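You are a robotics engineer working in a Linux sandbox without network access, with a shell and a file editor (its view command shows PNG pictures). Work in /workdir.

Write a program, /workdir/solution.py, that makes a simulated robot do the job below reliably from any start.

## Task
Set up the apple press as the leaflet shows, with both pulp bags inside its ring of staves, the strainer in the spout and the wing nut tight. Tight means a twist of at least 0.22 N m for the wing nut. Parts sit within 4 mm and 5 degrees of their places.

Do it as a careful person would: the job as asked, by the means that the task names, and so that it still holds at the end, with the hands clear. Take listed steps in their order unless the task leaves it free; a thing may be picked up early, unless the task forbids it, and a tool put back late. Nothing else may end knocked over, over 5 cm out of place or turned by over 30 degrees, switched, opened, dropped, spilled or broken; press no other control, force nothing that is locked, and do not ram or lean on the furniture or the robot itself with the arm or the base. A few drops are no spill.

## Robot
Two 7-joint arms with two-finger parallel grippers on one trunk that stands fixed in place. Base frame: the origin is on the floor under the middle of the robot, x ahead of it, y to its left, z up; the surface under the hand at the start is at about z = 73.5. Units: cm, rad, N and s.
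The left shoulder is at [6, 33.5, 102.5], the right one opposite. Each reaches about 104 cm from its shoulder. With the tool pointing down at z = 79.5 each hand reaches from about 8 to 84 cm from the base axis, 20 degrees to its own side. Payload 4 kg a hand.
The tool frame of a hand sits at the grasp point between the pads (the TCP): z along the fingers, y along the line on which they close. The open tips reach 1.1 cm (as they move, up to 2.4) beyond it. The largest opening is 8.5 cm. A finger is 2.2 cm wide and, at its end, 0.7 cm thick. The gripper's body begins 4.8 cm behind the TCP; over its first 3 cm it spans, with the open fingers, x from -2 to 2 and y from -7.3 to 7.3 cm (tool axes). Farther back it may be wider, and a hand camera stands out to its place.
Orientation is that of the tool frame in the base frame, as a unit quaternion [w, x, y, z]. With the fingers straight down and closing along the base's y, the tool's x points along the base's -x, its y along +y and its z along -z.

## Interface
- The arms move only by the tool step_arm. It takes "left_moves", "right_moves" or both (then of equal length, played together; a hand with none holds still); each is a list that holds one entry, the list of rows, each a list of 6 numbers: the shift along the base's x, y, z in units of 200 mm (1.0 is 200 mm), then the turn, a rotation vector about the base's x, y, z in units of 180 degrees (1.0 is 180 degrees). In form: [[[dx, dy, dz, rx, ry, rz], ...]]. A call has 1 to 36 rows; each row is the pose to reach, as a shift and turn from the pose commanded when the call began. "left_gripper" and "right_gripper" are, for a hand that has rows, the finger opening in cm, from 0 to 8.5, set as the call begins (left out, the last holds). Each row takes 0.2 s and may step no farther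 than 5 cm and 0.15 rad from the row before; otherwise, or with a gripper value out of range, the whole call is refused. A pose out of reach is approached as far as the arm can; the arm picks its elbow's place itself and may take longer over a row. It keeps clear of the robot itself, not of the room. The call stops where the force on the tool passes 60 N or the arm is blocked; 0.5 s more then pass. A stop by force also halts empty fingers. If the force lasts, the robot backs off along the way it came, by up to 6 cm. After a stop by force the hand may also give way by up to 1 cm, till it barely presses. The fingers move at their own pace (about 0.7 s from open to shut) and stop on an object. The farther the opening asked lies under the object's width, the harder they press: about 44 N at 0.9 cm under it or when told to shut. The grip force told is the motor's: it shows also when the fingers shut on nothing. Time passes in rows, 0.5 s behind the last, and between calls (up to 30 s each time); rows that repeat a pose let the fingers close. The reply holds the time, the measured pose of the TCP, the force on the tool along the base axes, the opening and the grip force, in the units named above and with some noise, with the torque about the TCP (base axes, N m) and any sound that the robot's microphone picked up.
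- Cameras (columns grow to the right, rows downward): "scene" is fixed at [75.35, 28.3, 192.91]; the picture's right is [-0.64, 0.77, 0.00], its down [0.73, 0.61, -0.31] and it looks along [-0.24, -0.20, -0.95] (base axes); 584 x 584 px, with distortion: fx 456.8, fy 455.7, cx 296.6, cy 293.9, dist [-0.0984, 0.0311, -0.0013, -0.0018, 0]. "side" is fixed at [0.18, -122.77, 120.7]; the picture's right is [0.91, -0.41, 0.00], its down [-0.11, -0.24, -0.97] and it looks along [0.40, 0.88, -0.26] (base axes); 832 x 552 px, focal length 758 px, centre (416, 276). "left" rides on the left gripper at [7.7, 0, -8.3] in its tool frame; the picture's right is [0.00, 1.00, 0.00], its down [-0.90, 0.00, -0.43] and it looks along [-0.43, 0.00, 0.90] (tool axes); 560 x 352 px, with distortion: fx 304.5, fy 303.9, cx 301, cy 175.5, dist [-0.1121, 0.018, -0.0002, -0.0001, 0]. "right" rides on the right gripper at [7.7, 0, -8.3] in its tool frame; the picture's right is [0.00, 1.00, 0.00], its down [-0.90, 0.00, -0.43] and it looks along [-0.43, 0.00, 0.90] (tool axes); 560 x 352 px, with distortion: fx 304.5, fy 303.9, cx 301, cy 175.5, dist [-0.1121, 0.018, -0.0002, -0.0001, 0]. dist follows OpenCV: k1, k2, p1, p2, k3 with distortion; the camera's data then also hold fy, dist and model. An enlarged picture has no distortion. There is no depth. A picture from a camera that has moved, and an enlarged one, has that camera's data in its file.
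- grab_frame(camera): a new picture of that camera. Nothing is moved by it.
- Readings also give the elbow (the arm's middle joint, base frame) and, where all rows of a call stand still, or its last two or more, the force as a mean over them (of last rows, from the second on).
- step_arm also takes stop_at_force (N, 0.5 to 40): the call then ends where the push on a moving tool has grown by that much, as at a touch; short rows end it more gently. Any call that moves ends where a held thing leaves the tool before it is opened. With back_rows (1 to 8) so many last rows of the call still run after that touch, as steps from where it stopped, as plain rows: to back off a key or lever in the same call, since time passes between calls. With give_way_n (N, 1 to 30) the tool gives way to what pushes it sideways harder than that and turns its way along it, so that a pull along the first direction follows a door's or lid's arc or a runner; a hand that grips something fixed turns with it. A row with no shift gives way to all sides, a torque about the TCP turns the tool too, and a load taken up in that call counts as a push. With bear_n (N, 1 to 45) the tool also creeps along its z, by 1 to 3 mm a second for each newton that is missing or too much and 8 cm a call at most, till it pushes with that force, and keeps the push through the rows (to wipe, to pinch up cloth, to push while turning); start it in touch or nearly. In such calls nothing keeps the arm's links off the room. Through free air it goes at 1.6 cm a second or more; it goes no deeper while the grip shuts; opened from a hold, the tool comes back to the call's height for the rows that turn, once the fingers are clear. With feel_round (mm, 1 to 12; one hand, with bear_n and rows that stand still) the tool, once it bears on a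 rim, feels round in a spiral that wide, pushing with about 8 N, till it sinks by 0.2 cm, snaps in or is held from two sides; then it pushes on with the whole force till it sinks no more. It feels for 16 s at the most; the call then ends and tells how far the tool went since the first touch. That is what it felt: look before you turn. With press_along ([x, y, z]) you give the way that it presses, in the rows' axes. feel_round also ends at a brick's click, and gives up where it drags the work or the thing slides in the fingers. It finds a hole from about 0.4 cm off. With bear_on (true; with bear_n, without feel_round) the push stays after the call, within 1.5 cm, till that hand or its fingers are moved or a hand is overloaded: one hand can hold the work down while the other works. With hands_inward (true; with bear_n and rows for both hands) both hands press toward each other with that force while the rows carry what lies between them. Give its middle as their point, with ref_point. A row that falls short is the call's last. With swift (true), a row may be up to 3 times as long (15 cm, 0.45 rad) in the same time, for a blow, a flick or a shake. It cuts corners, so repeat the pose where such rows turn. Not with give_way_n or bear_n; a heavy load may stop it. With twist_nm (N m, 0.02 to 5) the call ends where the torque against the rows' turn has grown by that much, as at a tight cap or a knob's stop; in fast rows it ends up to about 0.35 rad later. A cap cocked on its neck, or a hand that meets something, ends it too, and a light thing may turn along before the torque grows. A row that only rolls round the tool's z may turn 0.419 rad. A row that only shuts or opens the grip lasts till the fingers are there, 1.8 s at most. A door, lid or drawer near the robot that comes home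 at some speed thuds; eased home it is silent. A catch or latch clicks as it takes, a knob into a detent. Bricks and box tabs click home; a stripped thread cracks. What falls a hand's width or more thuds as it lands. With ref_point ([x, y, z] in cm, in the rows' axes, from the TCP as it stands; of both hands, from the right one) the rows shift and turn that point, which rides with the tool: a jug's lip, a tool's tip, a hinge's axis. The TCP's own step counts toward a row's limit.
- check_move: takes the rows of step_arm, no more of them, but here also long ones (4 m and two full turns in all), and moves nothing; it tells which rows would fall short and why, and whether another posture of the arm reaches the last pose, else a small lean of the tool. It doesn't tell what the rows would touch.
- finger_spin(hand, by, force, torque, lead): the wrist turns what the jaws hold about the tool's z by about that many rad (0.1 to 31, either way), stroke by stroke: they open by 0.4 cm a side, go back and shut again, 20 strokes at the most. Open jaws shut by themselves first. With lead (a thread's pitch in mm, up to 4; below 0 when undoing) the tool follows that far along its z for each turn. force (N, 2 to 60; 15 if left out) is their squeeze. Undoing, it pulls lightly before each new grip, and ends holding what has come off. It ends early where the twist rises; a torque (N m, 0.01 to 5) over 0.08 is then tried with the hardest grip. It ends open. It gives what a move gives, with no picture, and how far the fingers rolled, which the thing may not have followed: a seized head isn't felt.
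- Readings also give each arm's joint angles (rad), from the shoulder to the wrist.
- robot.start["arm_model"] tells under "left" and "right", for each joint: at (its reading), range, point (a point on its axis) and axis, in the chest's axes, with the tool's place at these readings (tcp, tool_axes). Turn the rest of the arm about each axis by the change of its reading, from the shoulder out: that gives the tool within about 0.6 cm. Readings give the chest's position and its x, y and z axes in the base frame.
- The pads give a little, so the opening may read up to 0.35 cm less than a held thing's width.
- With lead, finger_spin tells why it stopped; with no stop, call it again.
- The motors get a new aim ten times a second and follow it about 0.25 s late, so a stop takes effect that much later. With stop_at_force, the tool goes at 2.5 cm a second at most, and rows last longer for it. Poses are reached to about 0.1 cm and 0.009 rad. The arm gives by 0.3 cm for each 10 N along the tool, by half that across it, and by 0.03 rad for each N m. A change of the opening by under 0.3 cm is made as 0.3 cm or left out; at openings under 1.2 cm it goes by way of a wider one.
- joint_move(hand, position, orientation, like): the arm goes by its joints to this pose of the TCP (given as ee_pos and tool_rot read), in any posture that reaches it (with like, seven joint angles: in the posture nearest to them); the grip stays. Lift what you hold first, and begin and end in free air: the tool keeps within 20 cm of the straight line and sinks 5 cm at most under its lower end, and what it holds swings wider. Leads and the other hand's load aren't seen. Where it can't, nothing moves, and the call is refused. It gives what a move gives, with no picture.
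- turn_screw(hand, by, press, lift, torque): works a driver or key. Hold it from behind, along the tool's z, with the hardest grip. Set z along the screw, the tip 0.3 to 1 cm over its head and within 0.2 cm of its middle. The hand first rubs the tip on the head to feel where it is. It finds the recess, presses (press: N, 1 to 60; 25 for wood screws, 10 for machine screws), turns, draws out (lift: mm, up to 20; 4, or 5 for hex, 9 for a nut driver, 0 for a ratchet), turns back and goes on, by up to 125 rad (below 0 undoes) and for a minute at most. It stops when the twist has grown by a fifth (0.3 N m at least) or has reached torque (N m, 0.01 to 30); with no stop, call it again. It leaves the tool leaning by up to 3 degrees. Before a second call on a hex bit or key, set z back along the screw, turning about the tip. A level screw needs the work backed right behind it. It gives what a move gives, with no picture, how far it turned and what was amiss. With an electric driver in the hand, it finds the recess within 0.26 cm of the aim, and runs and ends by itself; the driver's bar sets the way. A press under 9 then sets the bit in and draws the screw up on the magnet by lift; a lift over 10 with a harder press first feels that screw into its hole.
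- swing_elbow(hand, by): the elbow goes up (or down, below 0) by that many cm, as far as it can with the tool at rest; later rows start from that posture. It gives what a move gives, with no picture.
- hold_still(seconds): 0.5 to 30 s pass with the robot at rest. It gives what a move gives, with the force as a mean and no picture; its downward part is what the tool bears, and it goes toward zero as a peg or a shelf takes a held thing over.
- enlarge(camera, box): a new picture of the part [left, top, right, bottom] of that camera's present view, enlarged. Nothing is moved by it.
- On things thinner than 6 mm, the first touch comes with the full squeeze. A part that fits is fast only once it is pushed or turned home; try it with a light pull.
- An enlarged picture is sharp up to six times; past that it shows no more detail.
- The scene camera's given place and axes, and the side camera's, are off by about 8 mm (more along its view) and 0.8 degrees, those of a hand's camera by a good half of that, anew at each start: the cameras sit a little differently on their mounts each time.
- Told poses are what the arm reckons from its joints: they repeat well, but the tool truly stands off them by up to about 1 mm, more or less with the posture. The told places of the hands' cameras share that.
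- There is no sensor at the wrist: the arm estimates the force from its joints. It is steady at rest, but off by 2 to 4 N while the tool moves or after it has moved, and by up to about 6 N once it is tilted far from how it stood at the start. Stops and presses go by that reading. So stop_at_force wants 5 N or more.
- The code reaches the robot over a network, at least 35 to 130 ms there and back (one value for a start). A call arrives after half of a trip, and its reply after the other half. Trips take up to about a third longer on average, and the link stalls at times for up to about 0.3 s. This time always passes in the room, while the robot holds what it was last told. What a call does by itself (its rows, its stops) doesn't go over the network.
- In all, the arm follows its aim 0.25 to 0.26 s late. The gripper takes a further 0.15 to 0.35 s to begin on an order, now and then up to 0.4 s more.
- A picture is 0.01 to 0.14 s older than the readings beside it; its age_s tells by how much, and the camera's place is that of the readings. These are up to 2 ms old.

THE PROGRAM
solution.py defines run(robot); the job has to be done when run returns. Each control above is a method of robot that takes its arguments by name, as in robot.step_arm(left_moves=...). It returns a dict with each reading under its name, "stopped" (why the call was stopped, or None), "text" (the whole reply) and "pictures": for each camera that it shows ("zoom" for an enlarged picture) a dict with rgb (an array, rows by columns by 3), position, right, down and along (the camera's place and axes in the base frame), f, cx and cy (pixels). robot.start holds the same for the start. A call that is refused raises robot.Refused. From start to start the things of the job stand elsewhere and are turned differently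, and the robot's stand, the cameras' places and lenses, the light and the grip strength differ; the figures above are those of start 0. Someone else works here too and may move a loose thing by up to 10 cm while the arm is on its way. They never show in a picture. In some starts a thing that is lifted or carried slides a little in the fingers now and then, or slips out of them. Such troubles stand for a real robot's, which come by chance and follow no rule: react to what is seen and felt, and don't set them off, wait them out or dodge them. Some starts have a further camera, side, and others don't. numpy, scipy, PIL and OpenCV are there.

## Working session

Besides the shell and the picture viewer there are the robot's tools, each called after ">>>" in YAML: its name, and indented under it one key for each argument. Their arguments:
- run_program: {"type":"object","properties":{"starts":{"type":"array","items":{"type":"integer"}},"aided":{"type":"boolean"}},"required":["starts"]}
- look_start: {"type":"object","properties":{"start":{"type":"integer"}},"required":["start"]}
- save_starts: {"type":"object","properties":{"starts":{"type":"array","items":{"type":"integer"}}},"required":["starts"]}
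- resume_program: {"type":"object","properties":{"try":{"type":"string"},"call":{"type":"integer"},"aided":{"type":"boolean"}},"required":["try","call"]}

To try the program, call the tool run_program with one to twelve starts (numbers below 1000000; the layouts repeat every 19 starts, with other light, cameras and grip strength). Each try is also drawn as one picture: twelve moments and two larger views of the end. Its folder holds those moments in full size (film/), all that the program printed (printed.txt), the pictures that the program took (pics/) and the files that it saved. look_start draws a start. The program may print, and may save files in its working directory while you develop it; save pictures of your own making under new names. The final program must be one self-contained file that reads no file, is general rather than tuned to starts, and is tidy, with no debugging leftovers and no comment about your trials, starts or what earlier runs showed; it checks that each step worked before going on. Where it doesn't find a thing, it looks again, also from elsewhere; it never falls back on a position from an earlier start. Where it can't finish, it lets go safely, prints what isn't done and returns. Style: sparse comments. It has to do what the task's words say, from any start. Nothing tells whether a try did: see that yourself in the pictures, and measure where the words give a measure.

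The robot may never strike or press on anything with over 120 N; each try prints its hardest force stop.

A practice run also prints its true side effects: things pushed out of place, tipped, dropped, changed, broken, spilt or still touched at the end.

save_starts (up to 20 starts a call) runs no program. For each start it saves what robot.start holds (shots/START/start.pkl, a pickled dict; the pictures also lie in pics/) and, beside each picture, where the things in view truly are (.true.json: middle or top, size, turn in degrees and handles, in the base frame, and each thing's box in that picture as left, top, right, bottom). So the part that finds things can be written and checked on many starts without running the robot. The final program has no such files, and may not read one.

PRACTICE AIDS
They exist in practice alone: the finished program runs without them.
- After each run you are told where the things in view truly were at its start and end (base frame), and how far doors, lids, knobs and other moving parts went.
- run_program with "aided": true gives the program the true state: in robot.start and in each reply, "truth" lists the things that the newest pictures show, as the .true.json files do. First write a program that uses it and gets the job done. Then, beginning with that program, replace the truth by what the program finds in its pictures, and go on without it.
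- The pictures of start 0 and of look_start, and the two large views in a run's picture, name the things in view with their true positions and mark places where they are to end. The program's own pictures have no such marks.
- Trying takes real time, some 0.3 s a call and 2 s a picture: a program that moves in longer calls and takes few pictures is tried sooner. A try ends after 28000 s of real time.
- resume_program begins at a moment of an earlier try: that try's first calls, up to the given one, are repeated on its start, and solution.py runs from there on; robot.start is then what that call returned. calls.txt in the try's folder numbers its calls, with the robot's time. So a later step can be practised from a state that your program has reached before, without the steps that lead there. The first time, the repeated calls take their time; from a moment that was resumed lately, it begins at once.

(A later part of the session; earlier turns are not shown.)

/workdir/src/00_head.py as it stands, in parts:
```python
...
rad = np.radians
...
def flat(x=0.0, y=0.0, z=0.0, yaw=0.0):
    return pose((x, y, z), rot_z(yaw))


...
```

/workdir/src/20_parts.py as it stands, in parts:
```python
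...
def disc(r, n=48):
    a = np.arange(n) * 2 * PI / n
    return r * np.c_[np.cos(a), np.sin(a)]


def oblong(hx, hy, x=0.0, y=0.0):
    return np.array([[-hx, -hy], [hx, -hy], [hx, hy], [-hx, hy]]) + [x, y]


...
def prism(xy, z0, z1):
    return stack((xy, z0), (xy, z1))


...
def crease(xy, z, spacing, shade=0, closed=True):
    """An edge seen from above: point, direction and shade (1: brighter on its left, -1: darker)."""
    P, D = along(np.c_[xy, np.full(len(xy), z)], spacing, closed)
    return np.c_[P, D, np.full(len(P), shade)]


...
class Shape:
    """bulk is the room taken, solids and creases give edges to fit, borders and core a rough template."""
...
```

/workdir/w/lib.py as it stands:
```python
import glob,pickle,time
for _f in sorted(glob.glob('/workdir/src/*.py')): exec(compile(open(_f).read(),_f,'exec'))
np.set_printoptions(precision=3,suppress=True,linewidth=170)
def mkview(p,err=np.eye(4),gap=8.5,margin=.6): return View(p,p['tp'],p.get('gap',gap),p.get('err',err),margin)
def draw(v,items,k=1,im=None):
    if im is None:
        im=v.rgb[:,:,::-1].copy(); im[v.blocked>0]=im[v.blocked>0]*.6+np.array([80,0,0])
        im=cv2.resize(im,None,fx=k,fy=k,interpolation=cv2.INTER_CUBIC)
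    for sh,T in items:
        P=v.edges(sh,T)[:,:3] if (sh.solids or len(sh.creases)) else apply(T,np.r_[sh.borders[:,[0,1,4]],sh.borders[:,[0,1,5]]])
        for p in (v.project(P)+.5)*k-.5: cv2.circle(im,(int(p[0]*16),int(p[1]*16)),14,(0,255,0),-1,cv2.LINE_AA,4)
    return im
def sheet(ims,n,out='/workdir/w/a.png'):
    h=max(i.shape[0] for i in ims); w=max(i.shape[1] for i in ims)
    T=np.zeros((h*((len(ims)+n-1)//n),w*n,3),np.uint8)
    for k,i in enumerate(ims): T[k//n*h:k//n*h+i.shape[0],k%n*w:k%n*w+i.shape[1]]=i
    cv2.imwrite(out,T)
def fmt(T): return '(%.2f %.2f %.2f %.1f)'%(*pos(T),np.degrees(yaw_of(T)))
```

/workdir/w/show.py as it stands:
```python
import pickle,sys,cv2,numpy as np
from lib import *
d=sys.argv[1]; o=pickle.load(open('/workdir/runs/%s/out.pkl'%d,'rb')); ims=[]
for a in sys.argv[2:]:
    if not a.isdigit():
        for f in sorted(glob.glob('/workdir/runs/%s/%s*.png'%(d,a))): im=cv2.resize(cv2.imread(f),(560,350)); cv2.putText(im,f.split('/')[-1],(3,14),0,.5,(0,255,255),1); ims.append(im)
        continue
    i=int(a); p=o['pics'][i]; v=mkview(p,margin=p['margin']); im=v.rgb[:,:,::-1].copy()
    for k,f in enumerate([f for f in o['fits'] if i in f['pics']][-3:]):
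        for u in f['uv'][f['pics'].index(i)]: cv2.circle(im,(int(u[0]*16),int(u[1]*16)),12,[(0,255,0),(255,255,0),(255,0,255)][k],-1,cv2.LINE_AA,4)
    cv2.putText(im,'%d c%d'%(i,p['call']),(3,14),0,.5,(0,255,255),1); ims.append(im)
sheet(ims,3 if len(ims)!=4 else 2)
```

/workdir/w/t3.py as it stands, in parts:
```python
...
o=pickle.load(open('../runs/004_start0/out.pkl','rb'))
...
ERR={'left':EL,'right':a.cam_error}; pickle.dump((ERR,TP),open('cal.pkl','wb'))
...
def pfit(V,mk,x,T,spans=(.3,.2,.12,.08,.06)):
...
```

```bash
cd /workdir; grep -E 'PLACED|MARK|PLAN (h|p|b|w)' runs/009_start0/log.txt | cut -c1-150; sed -n '/MARK staves/,$p' runs/009_start0/log.txt | grep -E 'fit|gripper|stopped' | cut -c1-170| sed 's/ M \[[^]]*\]//'; ls runs/009_start0/side*
```

```text
[46] MARK stock
[64] PLACED strainer off [0.03 0.05 0.01] part z 5.01007692273447
[68] MARK strainer
[72] PLAN bag left 1.6 (53.04 4.92 84.38 y179.7 t20.0)
[86] PLACED bag off [ 0.07 -0.01 -0.02] part z 4.9851805665471005
[94] PLAN bag right 2.4 (53.07 -0.75 84.38 y-179.8 t20.0)
[108] PLACED bag off [0.05 0.01 0.02] part z 5.02282389799835
[112] MARK bags
[134] PLACED stave off [-0.   -0.01  0.02] part z 5.020038599722625
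[152] PLACED stave off [ 0.02 -0.07  0.  ] part z 5.002449857595039
[170] PLACED stave off [ 0.03  0.03 -0.01] part z 4.989603703676593
[188] PLACED stave off [-0.02 -0.04 -0.01] part z 4.990077444520068
[206] PLACED stave off [ 0.04  0.03 -0.03] part z 4.970199622397914
[224] PLACED stave off [ 0.01 -0.07  0.02] part z 5.020284982912244
[241] PLACED stave off [ 0.04 -0.01  0.02] part z 5.020547550789317
[258] PLACED stave off [-0.01 -0.06  0.  ] part z 5.00018472032626
[275] PLACED stave off [-0.01 -0.03  0.  ] part z 5.000006982512275
[292] PLACED stave off [ 0.03 -0.07  0.01] part z 5.010066844590327
[309] PLACED stave off [ 0.06 -0.02 -0.01] part z 4.990152554217559
[326] PLACED stave off [ 0.03 -0.06  0.  ] part z 5.0
[329] MARK staves
[333] PLAN hoop right 0.5 (55.85 -6.14 90.82 y-89.5 t0.0)
[345] PLACED hoop off [-0.   -0.02 -1.22] part z 13.259708327062484
[349] MARK hoop
[354] PLAN plate left 0.5 (55.76 2.09 88.83 y-0.3 t0.0)
[366] PLACED plate off [ 0.   -0.02 -0.01] part z 10.990011509733648
[370] MARK plate
[375] PLAN block left 0.0 (55.75 2.21 91.53 y-2.9 t0.0)
[390] PLACED block off [0.01 0.01 0.  ] part z 14.400049229663693
[394] MARK block
[395] PLAN washer right 1.3 (55.75 2.21 93.98 y-2.9 t0.0)
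[410] PLACED washer off [ 0.   -0.07 -0.2 ] part z 18.09997213938084
[414] MARK washer
[333] fit hoop pics [69] (50.82 -37.74 73.50 y-1.5 t0.0) moved [-0.04  0.03  0.  ] [ 0.    0.   -0.47] share 0.62
[334]   step r 2 {'right_gripper': 2.8} t777 [ 47.68 -38.91  97.69] g 2.76 F [-1.7 -0.8  0. ]  
[336] fit hoop pics [70] (50.86 -37.80 73.50 y5.2 t0.0) moved [ 0.04 -0.06  0.  ] [0.   0.   6.64] share 0.46
[338]   step r 2 {'right_gripper': 0.0} t784 [ 59.14 -37.06  76.29] g 0.0 F [-1.   0.7  0.4]  
[343] fit hoop pics [71] (55.78 2.21 91.00 y-89.4 t0.2) moved [0. 0. 0.] [0. 0. 0.] share 0.00
[343] fit pan pics [71] (55.76 2.09 73.50 y179.7 t0.0) moved [-0.02 -0.12  0.  ] [ 0.    0.   -0.75] share 0.81
[347]   step r 2 {'right_gripper': 2.2} t803 [55.72 -6.26 89.55] g 2.19 F [-0.5  0.8  2.1]  
[349] fit hoop pics [72] (55.64 2.24 88.00 y-88.6 t0.0) moved [-0.12  0.15  0.  ] [0.   0.   1.67] share 0.33
[354] fit plate pics [73] (65.05 47.70 73.50 y-2.6 t0.0) moved [-0.03 -0.12  0.  ] [ 0.    0.   -2.65] share 0.92
[355]   step l 2 {'left_gripper': 4.6} t821 [61.72 47.83 98.33] g 4.56 F [-1.4  1.   0.7]  
[357] fit plate pics [74] (65.01 47.69 73.50 y42.0 t0.0) moved [-0.04 -0.01  0.  ] [ 0.   0.  -0.3] share 0.79
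[359]   step l 2 {'left_gripper': 1.7} t832 [65.   47.7  77.83] g 3.15 F [-0.8  1.4  0.5]  
[364] fit plate pics [75] (55.79 2.09 94.46 y179.7 t0.2) moved [ 0.04 -0.02 -0.02] [0.   0.18 0.  ] share 0.83
[364] fit pan pics [75] (55.75 2.21 73.50 y177.1 t0.0) moved [-0.01  0.12  0.  ] [ 0.    0.   -2.63] share 0.73
[366]   step l 6 {'stop_at_force': 13} t855 [55.74  2.19 88.82] g 3.15 F [-0.2  0.4  0.3] stopped in row 6 (left hand): the force on the tool change
[368]   step l 2 {'left_gripper': 3.9} t857 [55.74  2.19 88.82] g 3.87 F [ 0.5  0.4 -0.3]  
[370] fit plate pics [76] (55.77 2.18 84.50 y176.3 t0.0) moved [ 0.02 -0.03  0.  ] [ 0.   0.  -0.8] share 0.69
[375] fit block pics [77] (31.43 -29.56 73.50 y-1.3 t0.0) moved [-0.14 -0.01  0.  ] [ 0.    0.   -1.27] share 1.00
[376]   step l 2 {'left_gripper': 6.4} t874 [ 29.96  54.03 110.01] g 6.48 F [-0.6  2.3 -1. ]  
[381] fit block pics [78] (31.42 -29.56 73.50 y-1.5 t0.0) moved [-0.01  0.    0.  ] [ 0.    0.   -0.21] share 0.98
[383]   step l 2 {'left_gripper': 3.3} t894 [ 31.44 -29.53  77.11] g 4.8 F [0.8 1.4 1.8]  
[388] fit block pics [79] (55.79 2.17 94.94 y177.0 t0.8) moved [ 0.02 -0.04 -0.02] [-0.03 -0.67 -0.  ] share 0.93
[388] fit pan pics [79] (55.75 2.21 73.50 y177.1 t0.0) moved [0. 0. 0.] [0. 0. 0.] share 0.00
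[390]   step l 4 {'stop_at_force': 13} t914 [55.74  2.22 91.51] g 4.8 F [-0.5 -0.3  0.5] stopped in row 4 (left hand): the force on the tool changed
[392]   step l 2 {'left_gripper': 5.6} t915 [55.74  2.22 91.51] g 5.67 F [-0.3 -0.2  0. ]  
[394] fit block pics [80] (55.77 2.19 87.90 y176.0 t0.0) moved [ 0.03 -0.02  0.  ] [ 0.    0.   -1.13] share 0.90
[396]   step r 2 {'right_gripper': 4.4} t919 [ 30.   -53.99 109.97] g 4.41 F [-0.7  0.   0. ]  
[401] fit washer pics [81] (34.13 22.67 75.90 y127.3 t0.0) moved [-0.04 -0.06  0.  ] [ 0.    0.   -3.23] share 0.71
[403]   step r 2 {'right_gripper': 1.7} t942 [34.17 22.67 78.11] g 3.12 F [0.2 0.8 3.5]  
[408] fit washer pics [82] (55.84 2.14 94.91 y177.0 t1.0) moved [ 0.06 -0.01  0.09] [0.06 1.09 0.  ] share 0.99
[408] fit pan pics [82] (55.75 2.21 73.50 y177.1 t0.0) moved [0. 0. 0.] [0. 0. 0.] share 0.00
[410]   step r 3 {'stop_at_force': 13} t956 [55.78  2.14 93.81] g 3.12 F [0.3 0.3 2.5] stopped in row 3 (right hand): the force on the tool changed 
[412]   step r 2 {'right_gripper': 4.0} t957 [55.78  2.14 93.81] g 3.99 F [0.4 0.6 1.9]  
[414] fit washer pics [83] (55.74 2.16 91.80 y174.3 t0.0) moved [-0.01 -0.06  0.  ] [ 0.    0.   -2.81] share 0.49
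runs/009_start0/side_108_bag.png
runs/009_start0/side_345_hoop.png
runs/009_start0/side_366_plat.png
runs/009_start0/side_390_bloc.png
runs/009_start0/side_410_wash.png
runs/009_start0/side_64_stra.png
runs/009_start0/side_86_bag.png
runs/009_start0/side_after_block.png
runs/009_start0/side_after_hoop.png
runs/009_start0/side_after_plate.png
runs/009_start0/side_after_washer.png
```

```bash
cd /workdir/w && python show.py 009_start0 69 70 75 79 81 82 side_366 side_410 side_after_w; ls -l --time-style=full-iso ../runs/009_start0/{solution.py,log.txt,side_64_stra.png,side_after_washer.png,film.png} ../solution.py | cut -c30-; ls ../runs/009_start0/pics | wc -l; ls -l --time-style=full-iso ../runs/009_start0/pics | sed -n '2p;30p;100p;150p' | cut -c30-
```

```text
945 1970-01-01 00:00:00.000000000 +0000 ../runs/009_start0/film.png
016 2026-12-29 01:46:35.554743132 +0000 ../runs/009_start0/log.txt
403 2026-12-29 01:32:48.882708264 +0000 ../runs/009_start0/side_64_stra.png
889 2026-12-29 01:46:36.294743163 +0000 ../runs/009_start0/side_after_washer.png
805 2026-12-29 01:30:08.604293570 +0000 ../runs/009_start0/solution.py
805 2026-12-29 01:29:51.174700769 +0000 ../solution.py
198
70 1970-01-01 00:00:00.000000000 +0000 000_left.json
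96 1970-01-01 00:00:00.000000000 +0000 034_zoom.json
95 1970-01-01 00:00:00.000000000 +0000 213_zoom.json
99 1970-01-01 00:00:00.000000000 +0000 368_zoom.json
```

View /workdir/w/a.png

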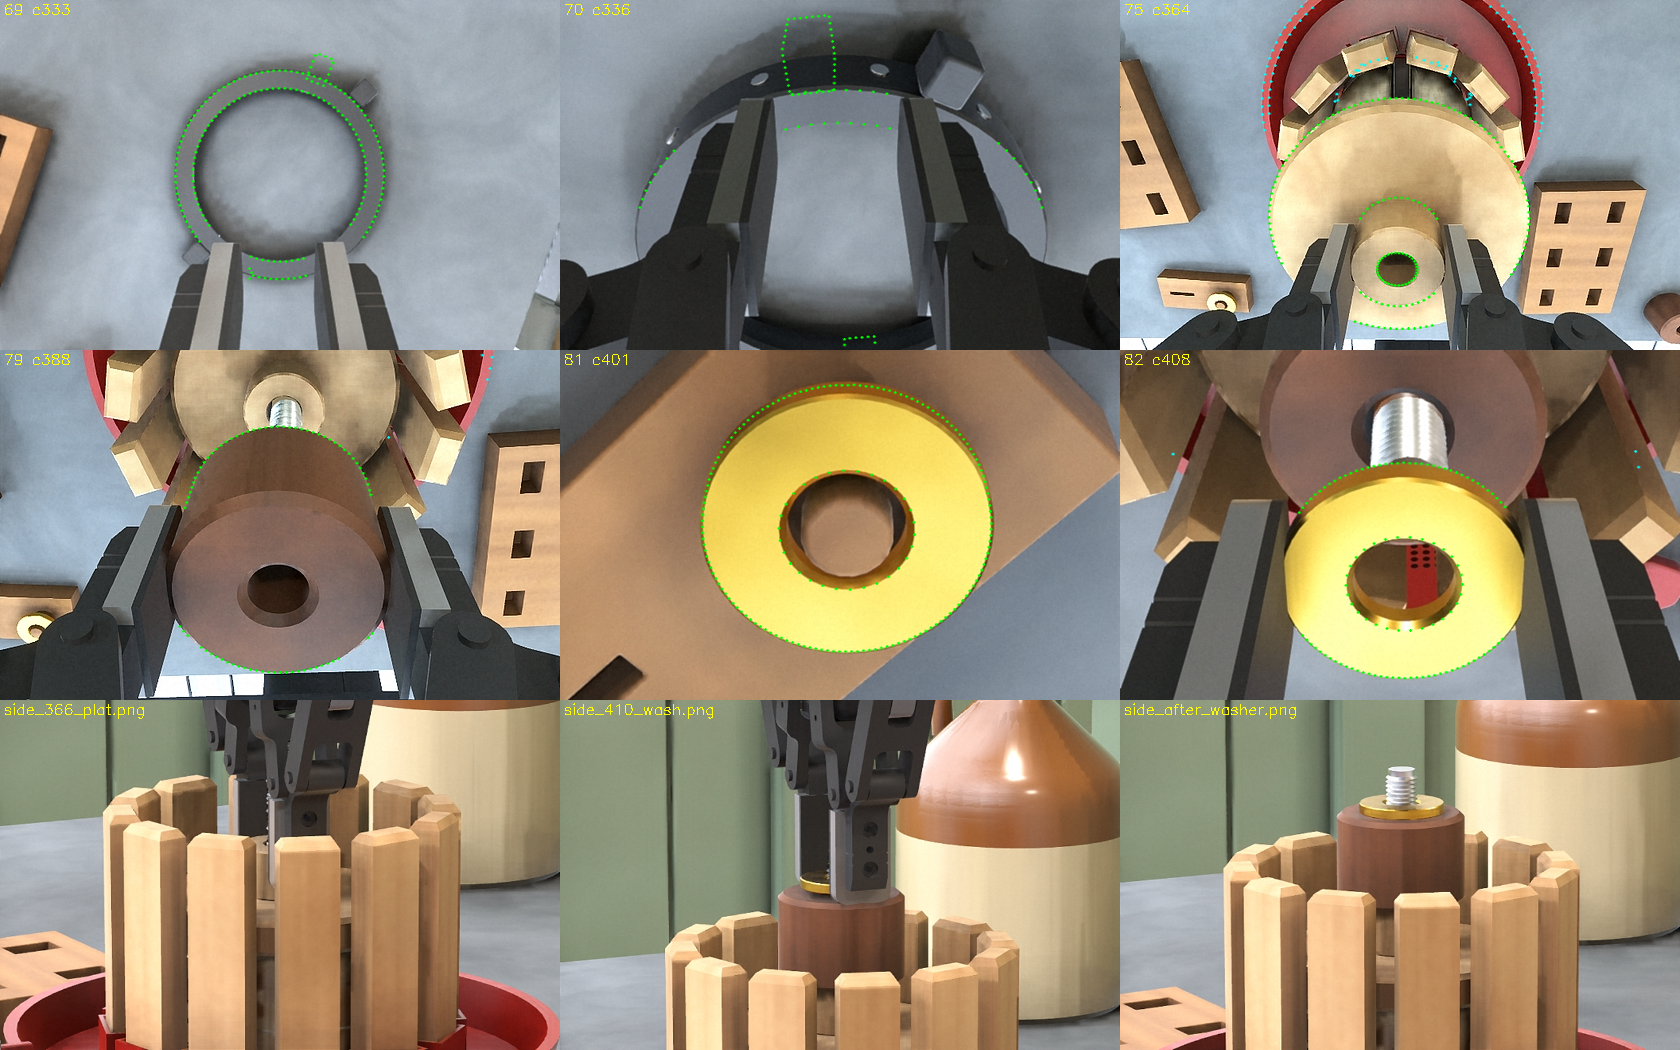

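```bash
cd /workdir/w && cat > t7.py <<'E'
from t3 import *
V=[mkview(o[k],ERR[o[k]['side']],margin=.15) for k in o if k.startswith('hoop')]; T=flat(50.83,-37.75,73.5,rad(154.8))
def mk(p): return Shape('h',B,[prism(oblong((p[5]-p[3])/2,p[4],s*(p[5]+p[3])/2),p[6],p[7]) for s in (1,-1)],[crease(disc(p[0],120),p[2],.4),crease(disc(p[1],120),p[2],.4)])
s,T=pfit(V,mk,[7.09,5.9,1.9,7.1,.68,8.6,.1,2.0],T)
o9=pickle.load(open('../runs/009_start0/out.pkl','rb'))
V9=[mkview(o9['pics'][i],margin=.15) for i in (69,70)]
sheet([draw(V[0],[(s,T)]),draw(V[2],[(s,T)]),draw(V9[1],[(s,T)])],3)
E
python t7.py
```

```text
Traceback (most recent call last):
  File "/workdir/w/t7.py", line 1, in <module>
    from t3 import *
  File "/workdir/w/t3.py", line 8, in <module>
    T,sh=fit(V,PAN,TP,(.9,.7,.5,.4,.3,.2,.15,.1,.07,.07),arm=a); print(fmt(T),sh,pos(a.cam_error),np.degrees(log_r(a.cam_error[:3,:3])))
         ~~~^^^^^^^^^^^^^^^^^^^^^^^^^^^^^^^^^^^^^^^^^^^^^^^^^^^
  File "/workdir/src/30_vision.py", line 141, in fit
    E = view.edges(shape, T, things)
  File "/workdir/src/30_vision.py", line 106, in edges
    return E[~self.hidden(E[:, :3], things)]
              ~~~~~~~~~~~^^^^^^^^^^^^^^^^^^
  File "/workdir/src/30_vision.py", line 78, in hidden
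    to_middle = thing.middle - P
                ^^^^^^^^^^^^
AttributeError: 'float' object has no attribute 'middle'
```

View /workdir/w/a.png

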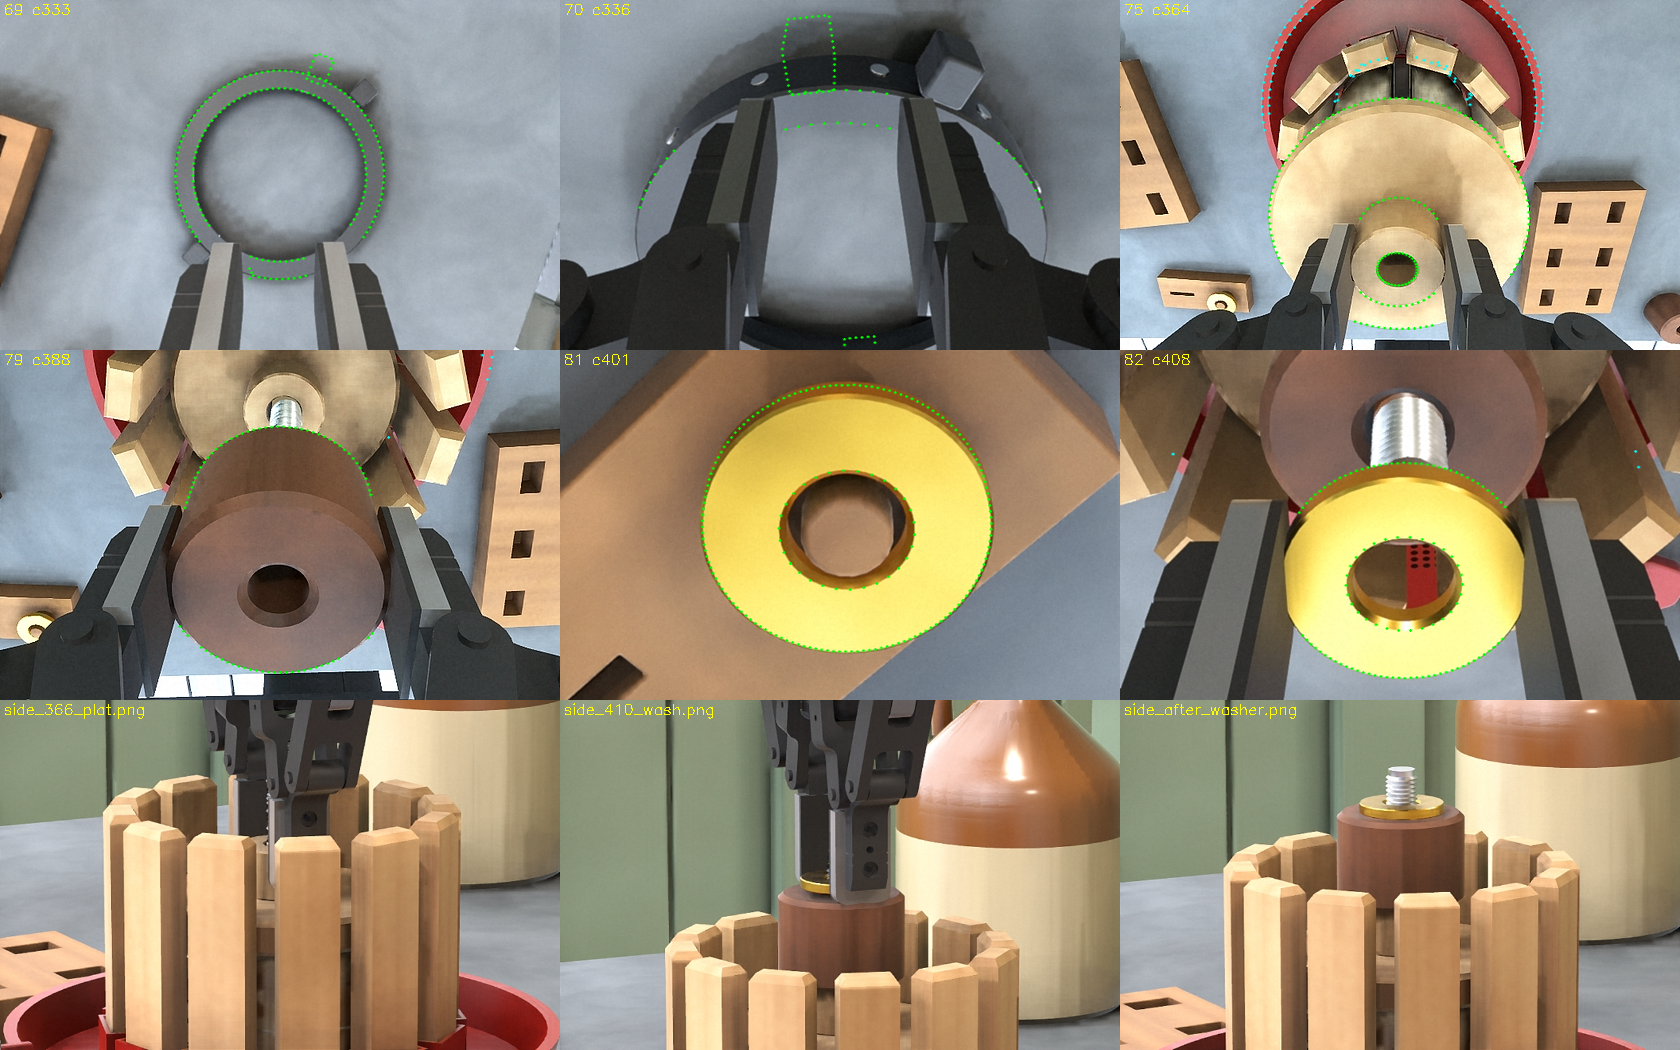

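```bash
cd /workdir/w && echo "import os
if os.path.exists('/workdir/w/a.png'): os.remove('/workdir/w/a.png')" >> lib.py && sed -i 's/fit(V,PAN,TP,(.9/fit(V,PAN,TP,(),(.9/' t3.py && python t7.py
```

```text
(55.77 2.13 73.50 -180.0) 0.9321033210332104 [-0.023 -0.369  0.526] [ 0.094 -0.191  0.226]
   [7.083 5.89  1.856 7.104 0.617 8.659 0.108 1.957] (50.83 -37.75 73.50 154.5) med 0.019
```

View /workdir/w/a.png

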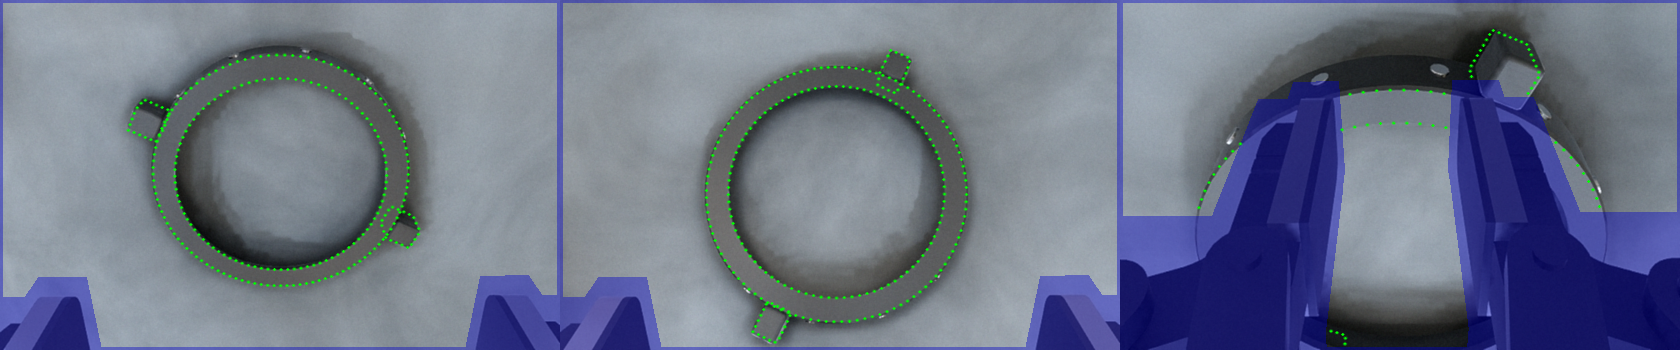

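```bash
cd /workdir && wc -l src/*.py w/*.py && cat build.sh
```

```text
  112 src/00_head.py
  128 src/10_arm.py
  209 src/20_parts.py
  246 src/30_vision.py
   84 src/40_motion.py
   72 src/45_grasps.py
  146 src/50_job.py
   28 w/base0.py
   46 w/base1.py
    7 w/bp.py
   65 w/dbg.py
   11 w/e1.py
   25 w/e2.py
    8 w/g1.py
   26 w/g2.py
   24 w/g3.py
   11 w/g4.py
   33 w/g5.py
   14 w/g6.py
   11 w/k.py
   20 w/lib.py
   10 w/mm.py
   24 w/mont.py
   36 w/p1.py
    8 w/s1.py
   10 w/s2.py
   20 w/s3.py
   12 w/show.py
    4 w/t1.py
   18 w/t2.py
   58 w/t3.py
   19 w/t4.py
   13 w/t5.py
    9 w/t6.py
    7 w/t7.py
   73 w/vis0.py
 1647 total
#!/bin/bash
# build.sh            -> final solution;  build.sh w/x.py -> debug build with that driver
cd /workdir
if [ -z "$1" ]; then cat src/*.py > solution.py; else cat src/*.py w/dbg.py "$1" > solution.py; fi
python -c "import ast;ast.parse(open('/workdir/solution.py').read())"
```

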